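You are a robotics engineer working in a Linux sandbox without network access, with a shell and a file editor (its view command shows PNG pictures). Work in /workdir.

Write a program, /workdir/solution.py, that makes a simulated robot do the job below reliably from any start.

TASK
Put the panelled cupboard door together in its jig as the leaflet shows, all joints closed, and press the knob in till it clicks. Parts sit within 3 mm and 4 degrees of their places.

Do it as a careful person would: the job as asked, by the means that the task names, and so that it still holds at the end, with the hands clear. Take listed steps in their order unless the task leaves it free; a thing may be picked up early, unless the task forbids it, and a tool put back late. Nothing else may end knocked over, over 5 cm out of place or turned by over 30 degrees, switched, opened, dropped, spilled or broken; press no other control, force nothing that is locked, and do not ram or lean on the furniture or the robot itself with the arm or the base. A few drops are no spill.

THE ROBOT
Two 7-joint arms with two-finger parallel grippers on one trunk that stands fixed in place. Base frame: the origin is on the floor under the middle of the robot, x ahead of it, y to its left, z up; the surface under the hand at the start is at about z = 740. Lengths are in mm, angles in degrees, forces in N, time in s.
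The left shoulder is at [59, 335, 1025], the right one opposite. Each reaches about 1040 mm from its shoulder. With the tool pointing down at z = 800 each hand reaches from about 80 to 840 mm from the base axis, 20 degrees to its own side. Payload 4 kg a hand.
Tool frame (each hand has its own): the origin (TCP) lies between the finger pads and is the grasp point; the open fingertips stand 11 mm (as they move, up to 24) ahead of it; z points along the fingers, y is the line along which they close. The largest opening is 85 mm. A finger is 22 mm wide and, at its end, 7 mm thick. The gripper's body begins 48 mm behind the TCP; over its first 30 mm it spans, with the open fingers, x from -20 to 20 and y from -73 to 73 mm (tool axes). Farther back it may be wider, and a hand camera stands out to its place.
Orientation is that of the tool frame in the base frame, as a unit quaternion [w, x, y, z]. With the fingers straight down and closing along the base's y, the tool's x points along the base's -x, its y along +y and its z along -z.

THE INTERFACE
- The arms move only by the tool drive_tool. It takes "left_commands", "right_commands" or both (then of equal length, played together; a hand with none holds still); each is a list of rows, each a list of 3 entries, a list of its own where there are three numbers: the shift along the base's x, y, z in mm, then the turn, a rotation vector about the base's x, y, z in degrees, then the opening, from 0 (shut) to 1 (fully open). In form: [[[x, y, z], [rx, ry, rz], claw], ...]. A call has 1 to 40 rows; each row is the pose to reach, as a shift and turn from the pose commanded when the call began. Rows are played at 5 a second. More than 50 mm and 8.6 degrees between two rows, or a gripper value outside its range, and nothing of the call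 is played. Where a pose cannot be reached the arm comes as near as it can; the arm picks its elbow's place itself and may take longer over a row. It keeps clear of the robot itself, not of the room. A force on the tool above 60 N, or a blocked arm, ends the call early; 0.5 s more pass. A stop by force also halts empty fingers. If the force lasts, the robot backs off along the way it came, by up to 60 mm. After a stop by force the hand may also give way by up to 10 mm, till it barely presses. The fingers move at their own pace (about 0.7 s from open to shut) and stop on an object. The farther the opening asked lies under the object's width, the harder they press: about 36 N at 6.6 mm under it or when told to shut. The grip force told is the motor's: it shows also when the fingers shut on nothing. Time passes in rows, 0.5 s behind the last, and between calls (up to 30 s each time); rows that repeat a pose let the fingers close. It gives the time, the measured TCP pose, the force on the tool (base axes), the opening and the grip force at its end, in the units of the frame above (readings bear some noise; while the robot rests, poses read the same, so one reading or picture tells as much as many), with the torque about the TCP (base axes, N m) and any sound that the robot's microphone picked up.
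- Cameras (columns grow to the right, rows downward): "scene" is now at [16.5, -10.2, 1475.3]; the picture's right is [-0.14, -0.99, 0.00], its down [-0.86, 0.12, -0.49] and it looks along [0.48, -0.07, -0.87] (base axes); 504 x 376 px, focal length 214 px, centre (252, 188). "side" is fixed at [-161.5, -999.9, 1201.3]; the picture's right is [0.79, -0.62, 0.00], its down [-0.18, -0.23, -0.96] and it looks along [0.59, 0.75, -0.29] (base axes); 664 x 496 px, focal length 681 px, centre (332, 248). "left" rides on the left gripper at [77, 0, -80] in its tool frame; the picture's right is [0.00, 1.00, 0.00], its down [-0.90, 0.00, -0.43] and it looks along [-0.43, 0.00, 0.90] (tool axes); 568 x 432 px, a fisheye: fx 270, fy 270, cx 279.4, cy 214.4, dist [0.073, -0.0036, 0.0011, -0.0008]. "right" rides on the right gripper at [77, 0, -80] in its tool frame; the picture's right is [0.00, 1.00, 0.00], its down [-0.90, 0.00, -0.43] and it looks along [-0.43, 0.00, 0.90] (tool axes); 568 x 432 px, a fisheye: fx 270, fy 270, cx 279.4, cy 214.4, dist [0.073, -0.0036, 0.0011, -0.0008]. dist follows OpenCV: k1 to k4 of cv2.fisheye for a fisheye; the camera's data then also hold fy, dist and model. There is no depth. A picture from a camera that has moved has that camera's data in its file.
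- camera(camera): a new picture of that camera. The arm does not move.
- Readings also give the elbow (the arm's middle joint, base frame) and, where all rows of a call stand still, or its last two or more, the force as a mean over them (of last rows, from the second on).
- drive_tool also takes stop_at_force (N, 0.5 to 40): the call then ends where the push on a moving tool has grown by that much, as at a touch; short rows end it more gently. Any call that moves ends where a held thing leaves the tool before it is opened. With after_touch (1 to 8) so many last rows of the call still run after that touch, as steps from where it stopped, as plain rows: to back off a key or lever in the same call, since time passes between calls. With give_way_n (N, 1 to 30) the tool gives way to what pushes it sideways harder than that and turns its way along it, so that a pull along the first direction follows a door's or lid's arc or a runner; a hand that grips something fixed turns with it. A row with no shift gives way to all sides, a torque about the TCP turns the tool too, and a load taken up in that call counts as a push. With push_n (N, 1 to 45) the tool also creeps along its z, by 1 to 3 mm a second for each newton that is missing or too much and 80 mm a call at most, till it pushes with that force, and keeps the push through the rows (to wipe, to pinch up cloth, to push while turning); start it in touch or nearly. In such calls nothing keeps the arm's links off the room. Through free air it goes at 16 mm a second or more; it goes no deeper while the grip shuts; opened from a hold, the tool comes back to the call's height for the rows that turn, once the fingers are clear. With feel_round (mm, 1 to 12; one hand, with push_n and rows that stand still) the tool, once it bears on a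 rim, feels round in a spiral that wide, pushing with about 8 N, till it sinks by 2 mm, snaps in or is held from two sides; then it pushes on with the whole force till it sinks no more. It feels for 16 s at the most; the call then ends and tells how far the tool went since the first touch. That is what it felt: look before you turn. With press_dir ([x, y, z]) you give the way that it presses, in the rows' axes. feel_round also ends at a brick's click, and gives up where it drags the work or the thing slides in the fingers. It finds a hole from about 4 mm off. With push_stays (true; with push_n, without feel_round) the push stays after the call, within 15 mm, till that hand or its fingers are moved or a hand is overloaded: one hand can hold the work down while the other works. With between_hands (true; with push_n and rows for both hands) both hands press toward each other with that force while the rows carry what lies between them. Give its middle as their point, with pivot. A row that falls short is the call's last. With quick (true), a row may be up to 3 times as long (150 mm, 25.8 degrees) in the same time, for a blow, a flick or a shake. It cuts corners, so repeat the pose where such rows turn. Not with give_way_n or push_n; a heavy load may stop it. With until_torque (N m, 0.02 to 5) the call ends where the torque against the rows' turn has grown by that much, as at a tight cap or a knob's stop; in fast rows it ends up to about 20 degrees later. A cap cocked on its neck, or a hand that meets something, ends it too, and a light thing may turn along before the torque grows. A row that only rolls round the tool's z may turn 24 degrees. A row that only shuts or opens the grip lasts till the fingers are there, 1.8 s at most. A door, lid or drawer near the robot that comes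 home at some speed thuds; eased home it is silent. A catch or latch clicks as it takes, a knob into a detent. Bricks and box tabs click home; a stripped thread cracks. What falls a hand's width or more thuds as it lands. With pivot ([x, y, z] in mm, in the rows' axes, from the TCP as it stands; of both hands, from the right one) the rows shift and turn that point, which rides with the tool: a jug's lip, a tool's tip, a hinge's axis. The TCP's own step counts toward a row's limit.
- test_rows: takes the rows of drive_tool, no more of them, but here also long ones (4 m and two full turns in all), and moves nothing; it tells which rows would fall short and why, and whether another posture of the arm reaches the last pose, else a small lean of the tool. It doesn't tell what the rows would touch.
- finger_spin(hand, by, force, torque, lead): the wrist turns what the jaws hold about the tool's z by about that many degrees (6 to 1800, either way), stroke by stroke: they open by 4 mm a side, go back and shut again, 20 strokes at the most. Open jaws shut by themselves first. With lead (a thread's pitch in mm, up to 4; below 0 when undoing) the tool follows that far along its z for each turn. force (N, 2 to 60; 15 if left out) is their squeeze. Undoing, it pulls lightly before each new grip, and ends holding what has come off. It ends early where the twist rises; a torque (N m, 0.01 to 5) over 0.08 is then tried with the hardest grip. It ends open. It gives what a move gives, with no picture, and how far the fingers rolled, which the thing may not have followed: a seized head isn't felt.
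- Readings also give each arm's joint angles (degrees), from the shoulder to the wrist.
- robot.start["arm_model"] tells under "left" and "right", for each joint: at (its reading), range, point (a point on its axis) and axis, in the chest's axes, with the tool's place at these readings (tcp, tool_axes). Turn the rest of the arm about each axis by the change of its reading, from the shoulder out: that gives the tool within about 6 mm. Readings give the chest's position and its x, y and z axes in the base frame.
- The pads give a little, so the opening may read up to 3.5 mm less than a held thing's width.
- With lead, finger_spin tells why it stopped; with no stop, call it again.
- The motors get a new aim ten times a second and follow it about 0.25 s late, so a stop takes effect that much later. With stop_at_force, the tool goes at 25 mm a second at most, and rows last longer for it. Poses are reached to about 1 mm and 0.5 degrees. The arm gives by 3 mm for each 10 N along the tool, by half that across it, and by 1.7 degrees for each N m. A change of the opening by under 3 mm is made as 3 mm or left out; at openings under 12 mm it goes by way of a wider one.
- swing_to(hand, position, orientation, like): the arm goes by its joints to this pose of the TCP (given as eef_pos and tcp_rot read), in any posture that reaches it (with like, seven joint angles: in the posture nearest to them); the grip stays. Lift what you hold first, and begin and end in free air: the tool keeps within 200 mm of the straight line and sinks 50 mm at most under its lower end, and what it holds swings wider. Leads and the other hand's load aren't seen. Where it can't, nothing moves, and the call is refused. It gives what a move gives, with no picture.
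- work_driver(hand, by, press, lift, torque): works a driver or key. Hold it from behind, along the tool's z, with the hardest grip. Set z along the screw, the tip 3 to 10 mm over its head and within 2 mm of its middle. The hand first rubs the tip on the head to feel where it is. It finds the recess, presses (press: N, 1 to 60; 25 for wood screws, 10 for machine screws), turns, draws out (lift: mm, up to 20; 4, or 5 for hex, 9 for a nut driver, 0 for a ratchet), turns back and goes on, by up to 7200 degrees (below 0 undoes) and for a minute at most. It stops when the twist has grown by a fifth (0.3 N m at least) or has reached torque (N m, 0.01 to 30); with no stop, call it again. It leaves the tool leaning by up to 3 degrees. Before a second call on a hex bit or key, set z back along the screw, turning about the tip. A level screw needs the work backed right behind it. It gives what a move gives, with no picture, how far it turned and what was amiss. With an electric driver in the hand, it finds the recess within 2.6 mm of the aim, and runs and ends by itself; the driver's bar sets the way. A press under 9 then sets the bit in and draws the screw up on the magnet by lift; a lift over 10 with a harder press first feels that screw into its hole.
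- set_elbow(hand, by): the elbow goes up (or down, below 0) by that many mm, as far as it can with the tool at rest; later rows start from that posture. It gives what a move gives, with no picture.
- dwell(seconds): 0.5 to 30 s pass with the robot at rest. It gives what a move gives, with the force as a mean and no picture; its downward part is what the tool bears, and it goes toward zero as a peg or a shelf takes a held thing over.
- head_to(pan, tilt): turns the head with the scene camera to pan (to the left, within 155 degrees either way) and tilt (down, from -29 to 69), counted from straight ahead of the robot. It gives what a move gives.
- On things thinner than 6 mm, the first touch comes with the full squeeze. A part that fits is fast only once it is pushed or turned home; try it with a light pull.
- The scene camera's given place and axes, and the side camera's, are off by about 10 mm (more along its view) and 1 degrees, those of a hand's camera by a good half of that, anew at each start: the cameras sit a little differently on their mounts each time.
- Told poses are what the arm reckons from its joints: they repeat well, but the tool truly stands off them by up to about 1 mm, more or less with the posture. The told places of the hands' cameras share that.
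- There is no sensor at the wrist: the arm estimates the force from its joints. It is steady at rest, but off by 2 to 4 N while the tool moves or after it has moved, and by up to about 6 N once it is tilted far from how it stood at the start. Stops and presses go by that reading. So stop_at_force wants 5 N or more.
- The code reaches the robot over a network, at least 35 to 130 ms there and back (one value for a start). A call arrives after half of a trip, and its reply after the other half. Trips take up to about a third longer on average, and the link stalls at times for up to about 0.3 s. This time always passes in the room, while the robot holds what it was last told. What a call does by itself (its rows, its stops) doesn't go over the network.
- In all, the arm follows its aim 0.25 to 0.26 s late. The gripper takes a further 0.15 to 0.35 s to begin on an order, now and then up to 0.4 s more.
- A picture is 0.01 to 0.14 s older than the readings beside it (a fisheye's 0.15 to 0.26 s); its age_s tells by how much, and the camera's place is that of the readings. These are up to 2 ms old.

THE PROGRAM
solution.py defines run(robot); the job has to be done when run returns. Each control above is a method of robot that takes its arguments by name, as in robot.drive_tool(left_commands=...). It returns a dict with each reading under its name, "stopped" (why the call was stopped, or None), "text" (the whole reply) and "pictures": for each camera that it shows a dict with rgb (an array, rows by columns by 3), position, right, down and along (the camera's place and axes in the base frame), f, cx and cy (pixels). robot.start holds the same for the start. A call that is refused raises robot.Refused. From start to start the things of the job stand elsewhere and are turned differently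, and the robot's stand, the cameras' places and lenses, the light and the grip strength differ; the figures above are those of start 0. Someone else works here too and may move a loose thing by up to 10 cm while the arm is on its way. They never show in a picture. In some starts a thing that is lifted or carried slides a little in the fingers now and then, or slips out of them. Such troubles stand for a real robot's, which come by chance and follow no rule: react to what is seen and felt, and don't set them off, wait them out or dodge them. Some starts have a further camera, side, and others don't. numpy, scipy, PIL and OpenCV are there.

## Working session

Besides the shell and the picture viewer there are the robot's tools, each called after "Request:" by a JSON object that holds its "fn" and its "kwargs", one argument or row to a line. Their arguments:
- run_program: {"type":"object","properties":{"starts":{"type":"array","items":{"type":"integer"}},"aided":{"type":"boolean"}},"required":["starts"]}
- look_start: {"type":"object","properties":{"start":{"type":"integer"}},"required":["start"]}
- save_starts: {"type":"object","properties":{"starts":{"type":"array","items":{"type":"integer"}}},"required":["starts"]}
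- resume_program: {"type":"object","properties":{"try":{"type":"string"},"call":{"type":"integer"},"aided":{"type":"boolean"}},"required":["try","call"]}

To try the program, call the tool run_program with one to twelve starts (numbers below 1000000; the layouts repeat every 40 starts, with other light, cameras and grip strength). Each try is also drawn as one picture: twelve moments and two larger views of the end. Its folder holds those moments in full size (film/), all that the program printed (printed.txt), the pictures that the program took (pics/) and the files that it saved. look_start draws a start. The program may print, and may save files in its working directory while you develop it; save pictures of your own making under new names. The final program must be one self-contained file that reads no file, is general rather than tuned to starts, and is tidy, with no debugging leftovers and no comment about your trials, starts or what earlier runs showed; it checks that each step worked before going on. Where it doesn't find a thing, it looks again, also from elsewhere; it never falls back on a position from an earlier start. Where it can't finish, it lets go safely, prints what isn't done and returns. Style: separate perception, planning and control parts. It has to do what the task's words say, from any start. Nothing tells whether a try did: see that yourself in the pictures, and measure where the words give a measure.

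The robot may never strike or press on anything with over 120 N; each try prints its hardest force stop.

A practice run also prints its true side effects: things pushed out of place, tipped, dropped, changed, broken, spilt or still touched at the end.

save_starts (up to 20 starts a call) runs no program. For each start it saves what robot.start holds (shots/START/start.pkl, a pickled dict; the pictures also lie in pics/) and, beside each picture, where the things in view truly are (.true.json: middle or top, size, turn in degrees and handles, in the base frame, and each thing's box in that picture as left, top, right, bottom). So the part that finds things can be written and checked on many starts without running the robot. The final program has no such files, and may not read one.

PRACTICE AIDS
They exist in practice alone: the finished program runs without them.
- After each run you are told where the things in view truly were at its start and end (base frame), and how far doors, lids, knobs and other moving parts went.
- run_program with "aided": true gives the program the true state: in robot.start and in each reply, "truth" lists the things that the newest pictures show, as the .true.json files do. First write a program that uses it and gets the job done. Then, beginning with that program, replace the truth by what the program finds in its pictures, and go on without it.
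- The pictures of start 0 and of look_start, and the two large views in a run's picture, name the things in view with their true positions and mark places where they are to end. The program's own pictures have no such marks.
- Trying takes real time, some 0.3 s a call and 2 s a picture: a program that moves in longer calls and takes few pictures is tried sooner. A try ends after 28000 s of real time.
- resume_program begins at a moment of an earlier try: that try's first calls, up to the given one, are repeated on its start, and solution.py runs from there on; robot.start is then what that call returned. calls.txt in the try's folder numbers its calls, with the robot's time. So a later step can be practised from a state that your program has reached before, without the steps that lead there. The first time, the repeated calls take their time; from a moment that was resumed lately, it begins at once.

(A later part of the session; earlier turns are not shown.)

```bash
cd /workdir; cat src/p3_planning.py
```

```text
# =============================================================================
# Planning
# =============================================================================

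# ---- What an arm reaches -----------------------------------------------------

LEFT, RIGHT = 1, -1
SHOULDER = np.array([60.0, 335.0, 1025.0])
UPPER_ARM, FOREARM, WRIST_TO_TCP = 420.8, 314.4, 309.4
REACH = 731.0
JOINT_LIMITS = np.array([168, 120, 168, 141, 168, 113, 168])
BENT_WRIST = 14.0  # a swing cannot end with the wrist straighter than this
SWIVELS, BENDS = np.array(list(itertools.product(range(-40, 81, 15), (1, -1))), float).T


def shoulder(side):
    return SHOULDER * (1, side, 1)


def wrists(poses):
    return poses[..., :3, 3] - WRIST_TO_TCP * poses[..., :3, 2]


def signed_angle(a, b, axis):
    return np.degrees(np.arctan2((np.cross(a, b) * axis).sum(-1), (a * b).sum(-1)))


def postures(side, poses):
    """Joint angles for each pose, swivel of the elbow and bend of the wrist, and how far each wrist is out."""
    mirror = np.array([1.0, side, 1.0])
    along, across = (poses[:, None, :3, 2] * mirror), -side * poses[:, None, :3, 1] * mirror
    wrist = (wrists(poses) * mirror - SHOULDER)[:, None]
    reach, line = np.linalg.norm(wrist, axis=-1, keepdims=True), unit(wrist)
    foot = (UPPER_ARM ** 2 - FOREARM ** 2 + reach ** 2) / (2 * reach)
    up, angles = unit(Z - line[..., 2:] * line), np.radians(SWIVELS)[:, None]
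    elbow = foot * line + np.sqrt(np.maximum(UPPER_ARM ** 2 - foot ** 2, 1)) * (
        np.cos(angles) * up + np.sin(angles) * np.cross(up, line))
    upper, fore = unit(elbow), unit(wrist - elbow)
    second, fourth = unit(np.cross(Z, upper)), unit(np.cross(upper, fore))
    sixth = unit(np.cross(fore, along)) * BENDS[:, None]
    joints = [(Y, second, -Z), (Z, upper, second), (second, fourth, upper), (upper, fore, fourth),
              (fourth, sixth, fore), (fore, along, sixth), (sixth, across, along)]
    return np.stack([signed_angle(*joint) for joint in joints], -1), reach[:, 0, 0]


def excess(value, start, scale):
    return (np.maximum(value - start, 0) / scale) ** 2


def strains(side, poses):
    """How awkward each pose is in each posture; infinite where it is out of reach."""
    joints, reach = postures(side, poses)
    q = np.abs(joints)
    cost = (excess(reach, 690, 45)[:, None] + excess(q[..., 3], 125, 15) + excess(q[..., 5], 95, 20)
            + excess(q[..., [0, 2, 4]], 125, 40).sum(-1) + 0.6 * excess(-q[..., 5], -25, 20)
            + excess(q[..., 6], 145, 30) + 0.5 * ((SWIVELS - 20) / 50) ** 2)
    wrist = wrists(poses)
    cost += (excess(-wrist[:, 0], -260, 45) * (side * wrist[:, 1] < 330) + excess(-side * wrist[:, 1], 0, 160))[:, None]
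    return np.where((reach > REACH)[:, None] | (q > JOINT_LIMITS).any(-1), np.inf, cost), joints


def strain(side, poses):
    poses = np.asarray(poses)
    return strains(side, poses.reshape(-1, 4, 4))[0].min(1).reshape(poses.shape[:-2])


def wrist_flips(a, b):
    return a[..., 5] * b[..., 5] < 0


def best_postures(side, poses, now, laden=False, later=None):
    """Postures at the first pose from which the further ones are easily reached, the best first.

    A laden wrist is loath to bend the other way, now or when it carries its load to a later pose.
    """
    cost, joints = strains(side, np.asarray(poses))
    wraps = (np.abs(np.diff(joints, axis=0)) > 150).any((0, 2))
    first = joints[0]
    cost = cost.max(0) + 5 * wraps + np.linalg.norm(first - now, axis=1) / (200 if laden else 400)
    cost += 4 * laden * wrist_flips(first, now) + np.where(np.abs(first[:, 5]) < BENT_WRIST, np.inf, 0)
    if later is not None:
        effort, ends = strains(side, later[None])
        onward = effort + np.linalg.norm(ends - first[:, None], axis=-1) / 200 + 4 * wrist_flips(ends, first[:, None])
        cost += np.minimum(onward.min(1), 20)
    return [first[k] for k in np.argsort(cost) if np.isfinite(cost[k])]


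class Chain:
    """An arm's joint axes, as the robot tells them at the start."""

    def __init__(self, model, chest, tool):
        self.at, self.tool = np.array(model["at"], float), tool
        self.points = apply(chest, model["point"])
        self.axes = unit(np.array(model["axis"]) @ chest[:3, :3].T)

    def forward(self, joints):
        """The tool's poses and the elbow's places for rows of joint angles."""
        T = np.tile(np.eye(4), (len(joints), 1, 1))
        for k, (point, axis) in enumerate(zip(self.points, self.axes)):
            if k == 3:
                elbows = T[:, :3, :3] @ point + T[:, :3, 3]
            step = np.tile(np.eye(4), (len(joints), 1, 1))
            step[:, :3, :3] = Rotation.from_rotvec(np.outer(joints[:, k] - self.at[k], axis), degrees=True).as_matrix()
            step[:, :3, 3] = point - step[:, :3, :3] @ point
            T = T @ step
        return T @ self.tool, elbows


# ---- What a hand would meet --------------------------------------------------

class Boxes:
    """The boxes of some bodies, as arrays."""

    def __init__(self, bodies):
        bodies = list(bodies)
        corners = [body.shape.boxes for body in bodies]
        self.centres = np.concatenate([apply(body.T, c.mean(1)) for body, c in zip(bodies, corners)])
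        self.axes = np.concatenate([np.tile(body.T[:3, :3], (len(c), 1, 1)) for body, c in zip(bodies, corners)])
        self.halves = np.concatenate([(c[:, 1] - c[:, 0]) / 2 for c in corners])


def clearance(poses, carried, fixed, cap=25.0):
    """For each pose, the least gap (up to the cap) between the boxes it carries and the fixed ones."""
    poses = np.asarray(poses).reshape(-1, 4, 4)
    centres = np.einsum("pij,mj->pmi", poses[:, :3, :3], carried.centres) + poses[:, None, :3, 3]
    offsets = np.einsum("pmfi,fij->pmfj", centres[:, :, None] - fixed.centres, fixed.axes)
    rough = np.linalg.norm(np.maximum(np.abs(offsets) - fixed.halves, 0), axis=-1)
    p, m, f = np.nonzero(rough < cap + np.linalg.norm(carried.halves, axis=1)[:, None])
    own = (fixed.axes[f].transpose(0, 2, 1) @ poses[p, :3, :3] @ carried.axes[m]).transpose(0, 2, 1)
    other = np.broadcast_to(np.eye(3), own.shape)
    crossed = np.cross(own[:, :, None], other[:, None]).reshape(-1, 9, 3)
    axes = unit(np.concatenate([own, other, crossed], 1))
    gaps = (np.abs(np.einsum("nai,ni->na", axes, offsets[p, m, f]))
            - np.einsum("nai,ni->na", np.abs(axes), fixed.halves[f])
            - np.einsum("nak,nk->na", np.abs(axes @ own.transpose(0, 2, 1)), carried.halves[m]))
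    gaps[np.linalg.norm(axes, axis=-1) < 0.9] = -np.inf
    least = np.full(len(poses), float(cap))
    np.minimum.at(least, p, gaps.max(1))
    return least


@lru_cache(maxsize=None)
def hand_boxes(gap):
    return Boxes([Body("hand", np.eye(4), hand_shape(round(gap)))])


def part_boxes(part, T=np.eye(4)):
    return Boxes([part.at(T)])


def sweep(T, way, step=12.0):
    """The poses on a straight move from T by this vector, ends included."""
    count = int(np.linalg.norm(way) / step) + 2
    return between(T, shift(way) @ T, np.linspace(0, 1, count))


# ---- Ways through free air ---------------------------------------------------

FREE_AIR = 32.0
LEVERS = np.array([11.0, 12.0, 8.0, 9.0, 5.0, 6.0, 2.5])  # about how far a degree of each joint moves a load
TRUNK = [obstacle("robot", np.eye(4), (-200, 140), span(130), (0, 1560)),
         obstacle("robot", np.eye(4), (-200, 125), span(400), (0, 1060))]


def home(side):
    return shift((400, 480 * side, 1050)) @ turn(Z, 45 * side) @ DOWN


def within_reach(side, T):
    """The pose, drawn in toward the shoulder on the level if it is too far."""
    arm = wrists(T) - shoulder(side)
    allowed = np.sqrt(max((REACH - 2) ** 2 - arm[2] ** 2, 100 ** 2))
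    return shift(-arm * (1, 1, 0) * max(1 - allowed / np.linalg.norm(arm[:2]), 0)) @ T


def way_out(side, T, carried, fixed):
    """The end of a short, clear, straight move from T into free air; T itself if it is there already."""
    room = clearance(T, carried, fixed, FREE_AIR)[0]
    best = (room, T)
    for length, direction in itertools.product((25, 50, 80, 120), (Z, -T[:3, 2], -X, unit(Z - X), unit(Z + side * Y))):
        if best[0] >= FREE_AIR:
            break
        poses = sweep(T, direction * length, 8)
        rooms = clearance(poses, carried, fixed, FREE_AIR)
        if rooms.min() > min(room - 1.5, 12) and rooms[-1] > best[0] + 2 and np.isfinite(strain(side, poses[-1])):
            best = (rooms[-1], poses[-1])
    return best[1]


class Airway:
    """Finds ways in joint space for one arm and what it carries."""

    def __init__(self, chain, carried, fixed, laden, random):
        self.chain, self.carried, self.fixed, self.laden, self.random = chain, carried, fixed, laden, random
        self.girth = 52.0

    def forearm_room(self, tools, elbows):
        wrist = wrists(tools)
        forearm = (wrist + np.linspace(0, 1, 5)[:, None, None] * (elbows - wrist)).reshape(-1, 3)
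        offsets = np.einsum("pfi,fij->pfj", forearm[:, None] - self.fixed.centres, self.fixed.axes)
        return np.linalg.norm(np.maximum(np.abs(offsets) - self.fixed.halves, 0), axis=-1).min(1).reshape(5, -1).min(0)

    def clear(self, joints, margin):
        """Which postures leave the forearm free, and the hand as much room as margin(tool poses) asks."""
        tools, elbows = self.chain.forward(joints)
        return (self.forearm_room(tools, elbows) > self.girth) & (clearance(tools, self.carried, self.fixed, 20) >= margin(tools))

    def legs(self, a, b):
        """The postures from a to b; a laden wrist bends over to its other side with the other joints at rest."""
        if not (self.laden and wrist_flips(a, b)):
            return [a, b]
        crossing = np.tile(a + (b - a) * a[5] / (a[5] - b[5]), (2, 1))
        crossing[:, 5] = (BENT_WRIST + 1) * np.sign([a[5], b[5]])
        return [a, *crossing, b]

    def find(self, start, goal, brink, rounds):
        """Postures to pass, start and goal among them, or None.  With a brink, the tool keeps low and behind it."""
        ends = self.chain.forward(np.array([start, goal]))[0]
        room = clearance(ends, self.carried, self.fixed)
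        self.girth = min(self.girth, self.forearm_room(*self.chain.forward(start[None]))[0] - 3)

        def margin(tools):
            places = tools[:, :3, 3]
            away = np.linalg.norm(places[:, None] - ends[:, :3, 3], axis=-1)
            wanted = np.minimum((np.maximum(room - 4, np.minimum(room - 1, 2)) + 0.12 * away).min(1), 20)
            if brink is not None:
                wanted[places[:, 0] < min(brink, ends[:, 0, 3].min() - 12)] = np.inf
                wanted[places[:, 2] > max(BENCH + 280, ends[:, 2, 3].max() + 50)] = np.inf
            return wanted

        def joined(a, b):
            legs = self.legs(a, b)
            joints = np.concatenate([np.linspace(p, q, int(np.abs(q - p) @ LEVERS / 16) + 2) for p, q in zip(legs, legs[1:])])
            return self.clear(joints[::5], margin).all() and self.clear(joints, margin).all()

        stops = [] if joined(start, goal) else self.detour(start, goal, joined, margin, rounds)
        if stops is None:
            return None
        stops = [start, *stops, goal]
        return [start] + [q for a, b in zip(stops, stops[1:]) for q in self.legs(a, b)[1:]]

    def scattered(self, centres, margin):
        """Clear postures about the given ones at which a swing may end."""
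        scatter = self.random.normal(size=centres.shape) * (25, 20, 15, 25, 20, 25, 15)
        stops = centres + scatter * self.random.uniform(0.15, 1.3, (len(centres), 1))
        stops = stops[(np.abs(stops) < JOINT_LIMITS).all(1) & (stops[:, 3] > 15) & (np.abs(stops[:, 5]) > BENT_WRIST)]
        return stops[self.clear(stops, margin)] if len(stops) else stops

    def detour(self, start, goal, joined, margin, rounds):
        """Postures by way of which start and goal are joined, or None: one if that will do, else trees grow from both."""
        stops = self.scattered(np.linspace(start, goal, 1000), lambda tools: np.maximum(margin(tools), 20))
        lengths = np.linalg.norm((stops - start) * LEVERS, axis=1) + np.linalg.norm((goal - stops) * LEVERS, axis=1)
        lengths += 2000 * self.laden * (wrist_flips(stops, start) & wrist_flips(stops, goal))
        trees = [[start]], [[goal]]
        for stop in stops[np.argsort(lengths)[:90]]:
            links = [joined(end, stop) for end in (start, goal)]
            if all(links):
                return [stop]
            for tree in itertools.compress(trees, links):
                tree.append(tree[0] + [stop])

        def gap(a, b):
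            return np.linalg.norm((a - b) * LEVERS)

        for _ in range(rounds):
            small, large = sorted(trees, key=len)
            branch = small[self.random.integers(len(small))]
            for stop in self.scattered(np.tile(branch[-1], (12, 1)), margin)[:3]:
                if joined(branch[-1], stop):
                    small.append(branch + [stop])
                    for other in sorted(large, key=lambda other: gap(other[-1], stop))[:2]:
                        if joined(stop, other[-1]):
                            way = small[-1] + other[::-1]
                            return shortened(way if small is trees[0] else way[::-1], joined)[1:-1]
        return None

    def too_wide(self, a, b):
        """Whether the tool strays too far from a straight line, or turns too far, for one swing between these postures."""
        tools = self.chain.forward(np.linspace(a, b, 13))[0]
        places = tools[:, :3, 3]
        bulge = np.linalg.norm(places - np.linspace(places[0], places[-1], 13), axis=1).max()
        turns = distance(tools[0], tools[-1])[1] > 90 and abs(halfway(a, b)[5]) >= BENT_WRIST
        return turns or bulge > 120 or places[:, 2].min() < places[[0, -1], 2].min() - 25


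def shortened(way, joined):
    """The way without the stops that it can do without."""
    if len(way) < 3:
        return way
    farthest = next((k for k in range(len(way) - 1, 1, -1) if joined(way[0], way[k])), 1)
    return way[:1] + shortened(way[farthest:], joined)


def halfway(a, b):
    """A posture about midway between two, at which a swing may end."""
    return max((a + share * (b - a) for share in (0.5, 0.4, 0.6, 0.3, 0.7)), key=lambda q: min(abs(q[5]), BENT_WRIST))


# ---- Where to look from ------------------------------------------------------

def sphere_points(count):
    k = np.arange(count) + 0.5
    z, angle = 1 - 2 * k / count, k * np.pi * (3 - np.sqrt(5))
    return np.column_stack([np.sqrt(1 - z * z) * np.cos(angle), np.sqrt(1 - z * z) * np.sin(angle), z])


SIGHT_LINES = sphere_points(400)
AIM = inv(CAMERA @ turn(X, 9))


def bearing(azimuth, elevation):
    """The direction toward an eye; at azimuth 0 it is on the robot's side, at 90 on the left."""
    a, e = np.radians([azimuth, elevation])
    return np.array([-np.cos(a) * np.cos(e), np.sin(a) * np.cos(e), np.sin(e)])


def survey_poses(side):
< truncated lines 320-576 >
...ixed):
    """How awkward it is to bring a gripped part to a goal along a way, and to let go there."""
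    tool = goal @ grip.T
    if tool[2, 2] > 0.05:
        return np.inf
    coming, leaving = sweep(tool, -way * (travel + HOVER + 6), 25), sweep(tool, -tool[:3, 2] * RETREAT, 28)
    cost = strain(side, np.concatenate([coming, leaving])).max()
    if not np.isfinite(cost):
        return np.inf
    room = min(clearance(coming, hand_boxes(grip.width), fixed).min(),
               clearance(leaving, hand_boxes(release_gap(grip)), fixed).min())
    return cost + excess(-room, -4, 4) + 0.5 * (tool[2, 0] > 0.3) if room > 1.2 else np.inf


def placings(side, grips, slot, goal, fixed):
    """For each grip that allows it, the least cost of seating the part and the symmetry to use."""
    found = {}
    for grip in grips:
        options = [(placing_cost(side, grip, goal @ symmetry, slot.way, slot.travel, fixed), k)
                   for k, symmetry in enumerate(SYMMETRIES[slot.kind])]
        cost, k = min(options)
        if np.isfinite(cost):
            found[grip] = cost, SYMMETRIES[slot.kind][k]
    return found


class Plan:
    """How a part gets into its slot; with a meeting pose it changes hands there."""

    def __init__(self, part, slot, pick, grip, symmetry, cost, meeting=None):
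        self.part, self.slot, self.pick, self.grip = part, slot, pick, grip
        self.symmetry, self.cost, self.meeting = symmetry, cost, meeting

    def delivery(self, jig):
        """The tool pose to which the first hand brings the part."""
        before_slot = shift(-self.slot.way * self.slot.travel) @ jig.T @ self.slot.T @ self.symmetry
        return (before_slot if self.meeting is None else self.meeting) @ self.pick.grip.T


def direct_plans(part, slot, goal, options, fixed):
    plans = []
    for side in (LEFT, RIGHT):
        mine = [pick for pick in options if pick.side == side]
        ends = placings(side, {pick.grip for pick in mine}, slot, goal, fixed)
        plans += [Plan(part, slot, pick, pick.grip, ends[pick.grip][1], pick.cost + ends[pick.grip][0])
                  for pick in mine if pick.grip in ends]
    return sorted(plans, key=lambda plan: plan.cost)


MEETINGS = np.array([shift(place) @ turn(Z, yaw) @ turn(X, roll)
                     for place in ((-150, 0, 170), (-150, 0, 230), (-200, 0, 260), (-170, 110, 240), (-170, -110, 240))
                     for yaw in range(0, 360, 30) for roll in range(0, 360, 15)])


@lru_cache(maxsize=None)
def hands_apart(first, second):
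    """Whether one hand can come to its grip, and the other leave its own, with both on the part."""
    for mover, stayer in ((first, second), (second, first)):
        still = Boxes([Body("hand", stayer.T, hand_shape(round(stayer.width)))])
        if clearance(sweep(mover.T, -mover.T[:3, 2] * RETREAT, 28), hand_boxes(mover.width + 22), still).min() < 8:
            return False
    return True


def handover_plans(part, slot, goal, options, fixed, most=4):
    """Plans in which the other hand takes the part over in the air before the jig."""
    meetings = shift((goal[0, 3], 0, BENCH)) @ MEETINGS
    grips = [grip for grip in grips_of(part.kind) if not grip.rough and grip.width <= WIDTH]
    ends = {side: placings(side, grips, slot, goal, fixed) for side in (LEFT, RIGHT)}
    pairs = [(pick.cost + 2 * grip.cost + cost, pick, grip, symmetry)
             for pick in options[:120] for grip, (cost, symmetry) in ends[-pick.side].items()]
    plans = []
    for cost, pick, grip, symmetry in sorted(pairs, key=lambda pair: pair[0]):
        if len(plans) >= 3 * most:
            break
        if not hands_apart(pick.grip, grip):
            continue
        giver, taker = meetings @ pick.grip.T, meetings @ grip.T
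        spread = pick.side * (wrists(giver) - wrists(taker))[:, 1]
        swing = Rotation.from_matrix(giver[:, :3, :3] @ pick.tool(part)[:3, :3].T).magnitude()
        costs = (strain(pick.side, giver) + strain(-pick.side, taker) + excess(-spread, -380, 120) + 0.3 * swing
                 + excess(giver[:, 2, 2], -0.55, 0.3) + excess(taker[:, 2, 2], -0.55, 0.3) + (meetings[:, 2, 3] - BENCH - 170) / 200)
        for k in np.argsort(costs)[:12]:
            if np.isfinite(costs[k]) and min(
                    clearance([giver[k], taker[k]], hand_boxes(FULL_GAP), fixed).min(),
                    clearance(meetings[k], part_boxes(part), fixed)[0]) > 22:
                plans.append(Plan(part, slot, pick, grip, symmetry, cost + costs[k] + 1, meetings[k]))
                break
    return sorted(plans, key=lambda plan: plan.cost)[:most]


def plans_for(part, slot, goal, fixed, passing=False):
    """Ways to get a part into its slot, the best first; a stile may change hands, with passing any bar or panel."""
    options = picks(part, fixed, rough=False)
    plans = direct_plans(part, slot, goal, options, fixed)
    if options and part.kind != "knob" and (passing or not plans and part.kind.endswith("stile")):
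        plans += handover_plans(part, slot, goal, options, fixed)
    return sorted(plans, key=lambda plan: plan.cost)


def best_pairs(costs):
    """Of all (part, slot) pairs, those that leave like parts their easier slots; the easiest first."""
    def in_all(pair):
        part, slot = pair
        return costs[pair] + sum(cost for (p, s), cost in costs.items()
                                 if s.kind == slot.kind and p is not part and s is not slot)

    return sorted((pair for pair in costs if in_all(pair) <= min(in_all(p) for p in costs if p[1].kind == pair[1].kind)),
                  key=costs.get)


def engaged(part, slot, jig):
    """Whether a part stands in its slot, home or not."""
    for symmetry in SYMMETRIES[slot.kind]:
        move, spin = step_between(jig.T @ slot.T @ symmetry, part.T)
        short = -move @ slot.way
        if -4 < short < slot.travel - 2 and np.linalg.norm(move + short * slot.way) < 4 and np.linalg.norm(spin) < 12:
            return True
    return False


def press_points(slot, jig):
    """Places on top of a seated part at which it is pressed home."""
    skin = apply(jig.T @ slot.T, SHAPES[slot.kind].skin)
    top = np.r_[skin.mean(0)[:2], skin[:, 2].max()]
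    return [top + place * jig.T[:3, 1] for place in ((-70, 70, -70) if slot.kind.endswith("stile") else (0,))]


def pokes(point, jig, rise, fixed):
    """Ways (cost, side, tool pose) to put the shut fingertips on a point from this high above, the best first."""
    found = []
    for side, tilt, flip in itertools.product((LEFT, RIGHT), range(-45, 46, 15), (HALF_TURNS[0], HALF_TURNS[3])):
        tool = pinch(point, -Z, jig.T[:3, 0], tilt, 0) @ flip
        tool = tool @ shift(11 * X * np.sign(tool[2, 0]) * bool(tilt))
        coming = sweep(tool, Z * rise, 25)
        cost = strain(side, coming).max() + (tilt / 30) ** 2
        if np.isfinite(cost) and clearance(coming, hand_boxes(0), fixed).min() > 2:
            found.append((cost, side, tool))
    return sorted(found, key=lambda way: way[0])


def braces(stile, side, presser, fixed):
    """Ways (cost, side, tool pose) to hold the top stile while the other hand, at this pose, presses the knob."""
    other, opened = Boxes([Body("hand", presser, hand_shape(40))]), hand_boxes(THICKNESS + 16)
    found = []
    for place, tilt, flip in itertools.product(range(-135, 136, 15), range(-60, 61, 15), (HALF_TURNS[0], HALF_TURNS[3])):
        tool = stile.T @ pinch((place, 6, 0), Y, Z, tilt, THICKNESS) @ flip
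        coming = sweep(tool, -tool[:3, 2] * RETREAT, 28)
        cost = strain(side, coming).max() + abs(place - HOLE_PLACE[0]) / 40 + (tilt / 50) ** 2
        if np.isfinite(cost) and clearance(coming, opened, other).min() > 10 and clearance(coming, opened, fixed).min() > 3:
            found.append((cost, side, tool))
    return sorted(found, key=lambda way: way[0])


CLAMP_WIDTH = THICKNESS + COLLAR - HEAD_BACK


def clamps(stile, fixed):
    """Ways (cost, side, tool pose) to span the knob's head and the back of its stile with the jaws, the best first."""
    middle, found = HOLE_PLACE + Z * (CLAMP_WIDTH / 2 - THICKNESS + 0.5), []
    for side, tilt, flip in itertools.product((LEFT, RIGHT), range(-60, 61, 15), (HALF_TURNS[0], HALF_TURNS[3])):
        tool = stile.T @ pinch(middle, Y, Z, tilt, CLAMP_WIDTH) @ shift(9 * Z) @ flip
        coming = sweep(tool, -tool[:3, 2] * RETREAT, 28)
        cost = strain(side, coming).max() + (tilt / 50) ** 2
        if np.isfinite(cost) and clearance(coming, hand_boxes(CLAMP_WIDTH + 18), fixed).min() > 3:
            found.append((cost, side, tool))
    return sorted(found, key=lambda way: way[0])


# ---- Laying a part down where it is handier ----------------------------------

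def free_spots(part, jig, fixed):
    """Roomy places on the bench about the jig where the part could lie: a few for each way it may point."""
    rest = KNOB_LYING if part.kind == "knob" else shift(Z * (BENCH + part.shape.boxes[:, 1, 2].max()))
    origin = jig.position * (1, 1, 0)
    places = origin + np.array(list(itertools.product(range(-240, 60, 25), range(-330, 400, 25), [0])))
    spots = []
    for yaw in range(0, 360, 30):
        poses = np.array([shift(place) for place in places]) @ turn(Z, yaw) @ rest
        nearest = places[:, 0] + apply(turn(Z, yaw), part.shape.skin)[:, 0].min()
        room = clearance(shift(Z * 0.5) @ poses, part_boxes(part), fixed, cap=70)
        worth = room / 35 - (np.linalg.norm(places[:, :2] - (480, 0), axis=1) / 230) ** 2
        worth[(room < 14) | (nearest < origin[0] - BRINK + (60 if part.kind == "knob" else 15))] = -np.inf
        for _ in range(3):
            k = worth.argmax()
            if np.isfinite(worth[k]):
                spots.append((worth[k], poses[k]))
                worth[np.linalg.norm(places - places[k], axis=1) < 110] = -np.inf
    return sorted(spots, key=lambda spot: -spot[0])


def resting_ways(part):
    """The moves of a lying part after which it rests at the same spot: rolled, turned over, or a bar on its edge."""
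    if part.kind in ("knob", "panel"):
        return SYMMETRIES[part.kind]
    return HALF_TURNS[:2] + [shift(Z * (WIDTH - THICKNESS) / 2) @ turn(X, angle) for angle in (-90, 90)]


def layings(part, pick, spot):
    """The poses at a spot in which the part can be laid with this pick's grip, the hand pointing down."""
    poses = [spot @ way for way in resting_ways(part)]
    return [T for T, tool in zip(poses, poses @ pick.grip.T) if tool[2, 2] < -0.5 and abs(tool[2, 1]) < 0.3]


def best_laying(part, options, spot, fixed):
    """The pick, and the part's pose at the spot, with which it is laid there most easily."""
    best, tried = (np.inf, None, None), 0
    for pick in options:
        if pick.cost >= best[0] or tried >= 30:
            break
        poses = layings(part, pick, spot)
        tried += bool(poses)
        for T in poses:
            cost = pick.cost + placing_cost(pick.side, pick.grip, shift(Z) @ T, -Z, 20, fixed)
            if cost < best[0]:
                best = (cost, pick, T)
    return best


def shifts_for(part, options, scene, onward, bound=np.inf):
    """Ways (cost, pick, new pose) to lay a part where the rest, as onward(pose) tells it, costs less than the bound."""
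    others = [body for body in scene.obstacles(part) if body is not scene.bench]
    fixed, found = Boxes(scene.obstacles(part)), []
    for worth, spot in free_spots(part, scene.jig, Boxes(others)):
        cost, pick, goal = best_laying(part, options, spot, fixed)
        rest = onward(goal) if pick else np.inf
        if rest < bound:
            found.append((cost - worth + 2 * rest, pick, goal))
            if len(found) >= 8 and min(option[0] for option in found) < options[0].cost + 1:
                break
    return sorted(found, key=lambda option: option[0])


# ---- Pushing a part that cannot be gripped -----------------------------------

SHOVE = 34.0


def shoving_ways(part, scene):
    """The level directions (cost, direction) in which a part is free to slide to a handier place, the best first."""
    others = Boxes(body for body in scene.obstacles(part) if body is not scene.bench)
    fixed, found = Boxes(scene.obstacles(part)), []
    for heading in range(0, 360, 20):
        way = turn(Z, heading)[:3, 0]
        path = sweep(shift(Z) @ part.T, SHOVE * way, 8)
        room = clearance(path, part_boxes(part), others, 40)
        nearest = apply(path[-1], part.shape.skin)[:, 0].min() - scene.jig.position[0]
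        if room.min() > min(room[0], 3) - 1.5 and nearest > 50 - BRINK:
            cost = min([pick.cost for pick in picks(part.at(path[-1]), fixed)[:1]] + [8.0])
            found.append((cost + (room[0] - room[-1]) / 12, way))
    return sorted(found, key=lambda option: option[0])


def shoves(part, scene):
    """Ways (cost, side, tool pose, moves, from above) to slide a part with the shut fingertips, the best first.

    They push it from behind, or bear on its face and draw it along.  A knob that stands on its head is
    pushed by its pin, on and down, till it falls over.
    """
    fixed, own, fingers = Boxes(scene.obstacles(part)), part_boxes(part, part.T), hand_boxes(0)
    top, found = apply(part.T, part.shape.skin)[:, 2].max(), []
    touches = [(height, False) for height in BENCH + np.array([3, PLATE + 2, RACK_TOP + 3, JIG_TOP + 3]) if height < top - 8]
    upright = part.kind == "knob" and part.T[2, 0] > 0.9
    if upright:
        touches = [(top - 8, False)]
    if part.kind != "knob" and abs(part.T[2, 2]) > 0.75:
        touches.append((part.position[2], True))
    leans = [np.eye(4)] + [turn(axis, angle) for axis in (X, Y) for angle in (-20, 20, -40, 40)]
    for worth, way in shoving_ways(part, scene)[:8]:
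        legs = [way * (SHOVE + 3), way * 28 - 9 * Z] if upright else [way * (SHOVE + 3)]
        for (height, from_above), roll, lean in itertools.product(touches, range(0, 360, 90), leans):
            tool = frame(way, -Z) @ lean @ turn(Z, roll)
            corners = apply(tool, [(x, y, fingertip(0)) for x in span(11) for y in span(7.5)])
            tool = shift(np.r_[part.position[:2], height] - np.r_[corners.mean(0)[:2], corners[:, 2].min()]) @ tool
            away = sweep(tool, (Z if from_above else -way) * (part.shape.radius + 40), 2.0)
            tool = away[np.argmax(clearance(away, fingers, own, 5) > 3)]
            path = np.concatenate([sweep(tool, -tool[:3, 2] * RETREAT, 14), sweep(tool, sum(legs), 14)])
            room = min(clearance(path, fingers, fixed, 6).min(), clearance(path[:5], fingers, own, 6).min())
            if room > 1.5:
                cost = worth + (height - BENCH) / 15 + 0.7 * from_above + (1 - lean[2, 2]) * 4 + excess(-room, -5, 4)
                found += [(cost + strain(side, path).max() + 3 * setbacks_at(part, side, tool), side, tool, legs, from_above)
                          for side in (LEFT, RIGHT)]
    return sorted((option for option in found if np.isfinite(option[0])), key=lambda option: option[0])
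```

```bash
cd /workdir; sed -n 318,578p src/p3_planning.py
```

```text
def survey_poses(side):
    """Tool poses from which a hand's camera looks down on its half of the bench."""
    stations = (((380, 370, 1110), 0), ((620, 330, 1080), -5), ((600, 60, 1075), -12), ((370, 90, 1110), 0))
    return [shift(np.multiply(eye, (1, side, 1))) @ turn(Y, tilt) @ turn(Z, 25 * side) @ DOWN @ shift(-CAMERA[:3, 3])
            for eye, tilt in stations]


def calibration_poses(side, jig):
    """Tool poses that show the jig from several sides, with the camera rolled differently in each."""
    poses = []
    for azimuth, elevation, yaw in ((0, 58, 25), (55, 48, 65), (25, 38, 95), (5, 58, 125), (0, 82, 175)):
        line = bearing(azimuth * side, elevation)
        poses.append(frame(turn(Z, yaw * side)[:3, 1], -line, jig.position + 30 * Z + 250 * line) @ AIM)
    return poses


def viewpoints(side, now, points, toward, away, bodies, fixed, cone=40):
    """Tool poses whose camera sees the points from about this direction and distance, with their costs."""
    points = np.atleast_2d(points)
    focus = points.mean(0)
    lines = np.concatenate([[unit(toward)], SIGHT_LINES])
    angles = np.degrees(np.arccos(np.clip(lines @ unit(toward), -1, 1)))
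    rolls = np.array([turn(Z, angle) for angle in range(0, 360, 20)])
    poses, costs = [], []
    for line, angle in zip(lines[angles < cone], angles[angles < cone]):
        blocked = np.any([hidden(points, focus + line * away, body, 0.0) for body in bodies], 0).mean()
        for stretch in (1.0, 1.35):
            poses.append(frame(X + 0.01 * Y, -line, focus + line * away * stretch) @ rolls @ AIM)
            costs += [(angle / 22) ** 2 + 7 * blocked + 3 * (stretch - 1)] * len(rolls)
    poses = np.concatenate(poses)
    swing = Rotation.from_matrix(poses[:, :3, :3] @ now[:3, :3].T).magnitude()
    costs = np.array(costs) + 0.7 * strain(side, poses) + 0.25 * swing
    order = np.argsort(costs)[:np.isfinite(costs).sum()]
    found = []
    for first in range(0, len(order), 120):
        batch = order[first:first + 120]
        for k in batch[clearance(poses[batch], hand_boxes(FULL_GAP), fixed) > 18]:
            if all(distance(poses[k], T)[1] > 25 for _, T in found):
                found.append((costs[k], poses[k]))
        if len(found) >= 5:
            break
    return found[:5]


# ---- Grips -------------------------------------------------------------------

class Grip:
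    """A place of the tool in a part's frame, the width it shuts on, and how little it is liked.

    A rough grip does not hold the part truly enough for a joint; it serves to lay it elsewhere.
    """

    def __init__(self, T, width, cost, rough=False):
        self.T, self.width, self.cost, self.rough = T, width, cost, rough


HALF_TURNS = [np.eye(4), turn(X, 180), turn(Y, 180), turn(Z, 180)]
KNOB_ROLLS = [turn(X, angle) for angle in range(0, 360, 20)]
SYMMETRIES = {"plain stile": HALF_TURNS[::2], "drilled stile": HALF_TURNS[:1], "end rail": HALF_TURNS[::2],
              "middle rail": HALF_TURNS, "panel": HALF_TURNS, "knob": KNOB_ROLLS}


def pinch(tip, approach, closing, tilt, width):
    """The tool with its fingertips at a point, tilted from the approach about the line they close along."""
    along = turn(closing, tilt)[:3, :3] @ approach
    return frame(np.cross(closing, along), along, np.asarray(tip) - fingertip(width) * along)


def bar_grips(places, tilts, liked_tilt):
    """Grips across a bar's thickness from an edge, and across its width from a face, also leaning sideways."""
    for (place, cost), tilt in itertools.product(places, tilts):
        corner, slope = 11 * abs(np.sin(np.radians(tilt))), np.tan(np.radians(tilt))
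        cost += 0.5 * ((abs(tilt) - liked_tilt) / 45) ** 2 + excess(abs(tilt), 45, 15)
        depth = WIDTH / 2 - 4 - corner
        yield Grip(pinch((place - slope * depth, -depth, 0), -Y, -Z, tilt, THICKNESS), THICKNESS, cost)
        depth = THICKNESS / 2 - 2.5 - corner
        for lean in (0, -8, 8, -15, 15):
            width, tip = WIDTH + abs(lean) / 7, (place - slope * depth, 0, 0.45 * abs(lean) - depth)
            T = about(tip, turn(X, lean)) @ pinch(tip, -Z, Y, tilt, width)
            yield Grip(T, width, cost + abs(lean) / 5, lean != 0)


def panel_grips():
    """Grips on the faces from the upper edge or a side, and across the raised field from one face."""
    for place, tilt in itertools.product((0, -12, 12, -22, 22), range(-48, 49, 12)):
        T = pinch((place, PANEL_HEIGHT / 2 - 42, 0), -Y, Z, tilt, FIELD_THICKNESS)
        yield Grip(T, FIELD_THICKNESS, 0.5 * (tilt / 45) ** 2 + abs(place) / 60)
    for place, tilt in itertools.product((0, 28), (0, -24, 24)):
        T = pinch((PANEL_WIDTH / 2 - 40, place, 0), -X, Z, tilt, FIELD_THICKNESS)
        yield Grip(T, FIELD_THICKNESS, 1 + 0.5 * (tilt / 45) ** 2)
    for place, tilt in itertools.product((0, 20), (0, -20, 20)):
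        tip = (0, place, PANEL_EDGE / 2 + 11 * abs(np.sin(np.radians(tilt))))
        yield Grip(pinch(tip, -Z, X, tilt, FIELD_WIDTH), FIELD_WIDTH, 4 + place / 20 + abs(tilt) / 5)


def knob_grips():
    """Grips across the head, and from end to end."""
    for angle, (depth, aside, cost) in itertools.product(range(0, 181, 15), ((8, 0, 0), (4.5, 0, 1.5), (4.5, -6, 2), (4.5, 6, 2))):
        T = pinch(depth * turn(Y, angle)[:3, 0], X, Y, angle, 2 * HEAD_RADIUS) @ shift(aside * X)
        yield Grip(T, 2 * HEAD_RADIUS, cost + 0.5 * ((angle - 40) / 60) ** 2, depth < 8 or angle > 50)
    length = PIN_TIP - HEAD_BACK
    for droop, tilt in itertools.product((0, 12), (0, -20, 20)):
        tip = (0, 0, 11 * abs(np.sin(np.radians(tilt))) - 7.5)
        T = shift(X * (HEAD_BACK + length / 2)) @ turn(Y, -droop) @ pinch(tip, -Z, X, tilt, length)
        yield Grip(T, length, 3 + abs(tilt) / 20, True)


@lru_cache(maxsize=None)
def grips_of(kind):
    if kind == "knob":
        basic, copies = knob_grips(), KNOB_ROLLS[:1]
    elif kind == "panel":
        basic, copies = panel_grips(), HALF_TURNS
    elif kind.endswith("stile"):
        places = [(0, 0.0), (-30, 0.4), (30, 0.4), (-72, 1.0), (72, 1.0)]
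        basic, copies = bar_grips(places, (0, -20, 20, -40, 40), 0), HALF_TURNS[:2]
    else:
        places = [(12, 0.0), (-12, 0.0), (32, 0.4), (-32, 0.4), (44, 1.2), (-44, 1.2)]
        basic, copies = bar_grips(places, (0, -15, 15, -30, 30, -45, 45, -55, 55), 45), HALF_TURNS[:2]
    return [Grip(copy @ grip.T @ flip, grip.width, grip.cost, grip.rough) for grip in basic
            for copy in copies for flip in (HALF_TURNS[0], HALF_TURNS[3])]


# ---- The door ----------------------------------------------------------------

class Slot:
    """A place in the door: the part's pose in the jig, its way in, and what guides it there."""

    def __init__(self, name, kind, T, way, travel, mates):
        self.name, self.kind, self.T, self.way, self.travel, self.mates = name, kind, T, way, travel, mates


def door_slots():
    shoulders = PLATE + WIDTH
    top = frame(Y, -X, Z * (shoulders + RAIL_LENGTH + WIDTH / 2))
    rails = ("right rail", "middle rail", "left rail")
    slots = [Slot("bottom stile", "plain stile", frame(-Y, -X, Z * (PLATE + WIDTH / 2)), -Z, JIG_TOP - PLATE, ())]
    for name, place in zip(rails, (-1, 0, 1)):
        T = frame(-Z if place > 0 else Z, -X, (0, place * RAIL_PITCH, shoulders + RAIL_LENGTH / 2))
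        slots.append(Slot(name, "end rail" if place else "middle rail", T, -Z, TENON_LENGTH, ("bottom stile",)))
    for name, place, mates in (("right panel", -1, rails[:2]), ("left panel", 1, rails[1:])):
        T = frame(-Y, -X, (0, place * RAIL_PITCH / 2, shoulders - GROOVE_DEPTH + PANEL_HEIGHT / 2))
        slots.append(Slot(name, "panel", T, -Z, GROOVE_DEPTH + RAIL_LENGTH + TENON_LENGTH, mates))
    slots.append(Slot("top stile", "drilled stile", top, -Z, TENON_LENGTH, rails))
    slots.append(Slot("knob", "knob", shift(apply(top, HOLE_PLACE) - COLLAR * X), X, PIN_TIP - COLLAR, ("top stile",)))
    return {slot.name: slot for slot in slots}


SLOTS = door_slots()
STAGES = [["bottom stile"], ["right rail", "middle rail", "left rail"], ["right panel", "left panel"],
          ["top stile"], ["knob"]]
HOVER = 5.0


def door_play(scene):
    """The jig and the door's parts, set to their true places, with the play that each has there."""
    frees = [Free(scene.jig, (0.001,) * 6)]
    for name, body in scene.door.items():
        body.T = scene.jig.T @ SLOTS[name].T
        foot = shift(np.r_[body.position[:2], BENCH + PLATE])
        frees.append(Free(body, (0.5, 0.5, 0.2, 0.1, 0.4, 0.15 if body.kind.endswith("stile") else 0.7), foot))
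    return frees


def seat(slot, jig, door):
    """Where a part belongs, given where the parts that take it truly stand."""
    if slot.kind == "knob":
        return door["top stile"].T @ inv(SLOTS["top stile"].T) @ slot.T
    T = jig.T @ slot.T
    if not slot.mates:
        return T
    if len(slot.mates) == 1:
        strayed = door[slot.mates[0]].T @ inv(jig.T @ SLOTS[slot.mates[0]].T)
        mortise = T[:3, 3] - Z * RAIL_LENGTH / 2
        return shift((apply(strayed, mortise) - mortise) * (1, 1, 0)) @ T
    mouth = np.array([RAIL_LENGTH / 2 + 8, 0, 0])
    truly = np.array([apply(door[name].T, mouth * np.sign(door[name].T[2, 0])) for name in slot.mates])
    line = truly[-1] - truly[0]
    yaw = signed_angle(jig.T[:3, 1], unit(line * (1, 1, 0)), Z)
    return pose(turn(Z, yaw)[:3, :3] @ T[:3, :3], np.r_[truly.mean(0)[:2], T[2, 3]])


# ---- Taking, passing and placing ---------------------------------------------

LIFT, PANEL_LIFT, RETREAT = 34.0, 50.0, 55.0


class Pick:
    """A way to take a part: the hand, its grip and opening, and how the part stands when gripped."""

    def __init__(self, side, grip, stance, opening, cost):
        self.side, self.grip, self.stance, self.opening, self.cost = side, grip, stance, opening, cost

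    def tool(self, part):
        return part.T @ self.stance @ self.grip.T

    def lift(self, part):
        """Straight up; a standing panel is drawn out along its own height."""
        up = (part.T @ self.stance)[:3, 1]
        return PANEL_LIFT * up * np.sign(up[2]) if part.kind == "panel" and abs(up[2]) > 0.9 else LIFT * Z

    def above(self, part):
        return within_reach(self.side, shift(self.lift(part)) @ self.tool(part))


def stances(part):
    """Other poses, with their costs, that come to the same or that the part takes up freely."""
    if part.kind == "knob":
        level = turn(X, signed_angle(part.T[:3, 2], Z - part.T[2, 0] * part.T[:3, 0], part.T[:3, 0]))
        return [(level @ roll, 0.0) for roll in KNOB_ROLLS]
    if part.kind == "panel" and abs(part.T[2, 1]) > 0.9:
        foot = -Y * np.sign(part.T[2, 1]) * (PANEL_HEIGHT - RACK_TOP + RACK_FLOOR) / 2
        return [(about(foot, turn(X, lean)), 0.4 * abs(lean)) for lean in (0, -1.2, 1.2, -2.1, 2.1)]
    return [(np.eye(4), 0.0)]


def hand_room(poses, gaps, fixed):
    """The clearance of the hand at each of the poses, with its own opening at each."""
    room = np.zeros(len(poses))
    for gap in set(gaps):
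        room[gaps == gap] = clearance(poses[gaps == gap], hand_boxes(gap), fixed, 6.0)
    return room


def setbacks_at(part, side, tool):
    """How often this hand has failed to take the part in much this way."""
    return sum(side == failed and np.less(distance(tool, T), (30, 22)).all() for failed, T in part.setbacks)


def picks(part, fixed, rough=True):
    """All ways to take a part from where it is, the best first."""
    grips = [grip for grip in grips_of(part.kind) if rough or not grip.rough]
    options = [Pick(None, grip, stance, 0, cost + grip.cost) for stance, cost in stances(part) for grip in grips]
    options = [option for option in options if option.tool(part)[2, 2] < -0.25]
    if not options:
        return []
    tools, widths = np.array([o.tool(part) for o in options]), np.array([o.grip.width for o in options])
    lifts = [np.array([shift(1.5 * Z + share * o.lift(part)) for o in options]) @ tools for share in (0, 0.35, 0.7, 1)]
    efforts = {side: np.maximum(strain(side, tools), strain(side, lifts[1])) for side in (LEFT, RIGHT)}
    left = np.flatnonzero(np.isfinite(np.minimum(*efforts.values())))
    left = left[hand_room(tools[left], widths[left], fixed) > 1.2]
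    found = []
    for spare, extra in ((16, 0.0), (9, 0.8), (6, 2.5)):
        room = np.min([hand_room(poses[left], widths[left] + spare, fixed) for poses in lifts], axis=0)
        for k, gap in zip(left[room > 1.5], room[room > 1.5]):
            option, cost = options[k], options[k].cost + extra + excess(-gap, -4, 4)
            found += [Pick(side, option.grip, option.stance, min(widths[k] + spare, FULL_GAP - 3),
                           cost + effort[k] + 3 * setbacks_at(part, side, tools[k]))
                      for side, effort in efforts.items() if np.isfinite(effort[k])]
        left = left[room <= 1.5]
    return sorted(found, key=lambda pick: pick.cost)


def release_gap(grip):
    return grip.width + (10 if grip.width < FIELD_WIDTH else 6)


def placing_cost(side, grip, goal, way, travel, fixed):
    """How awkward it is to bring a gripped part to a goal along a way, and to let go there."""
    tool = goal @ grip.T
```

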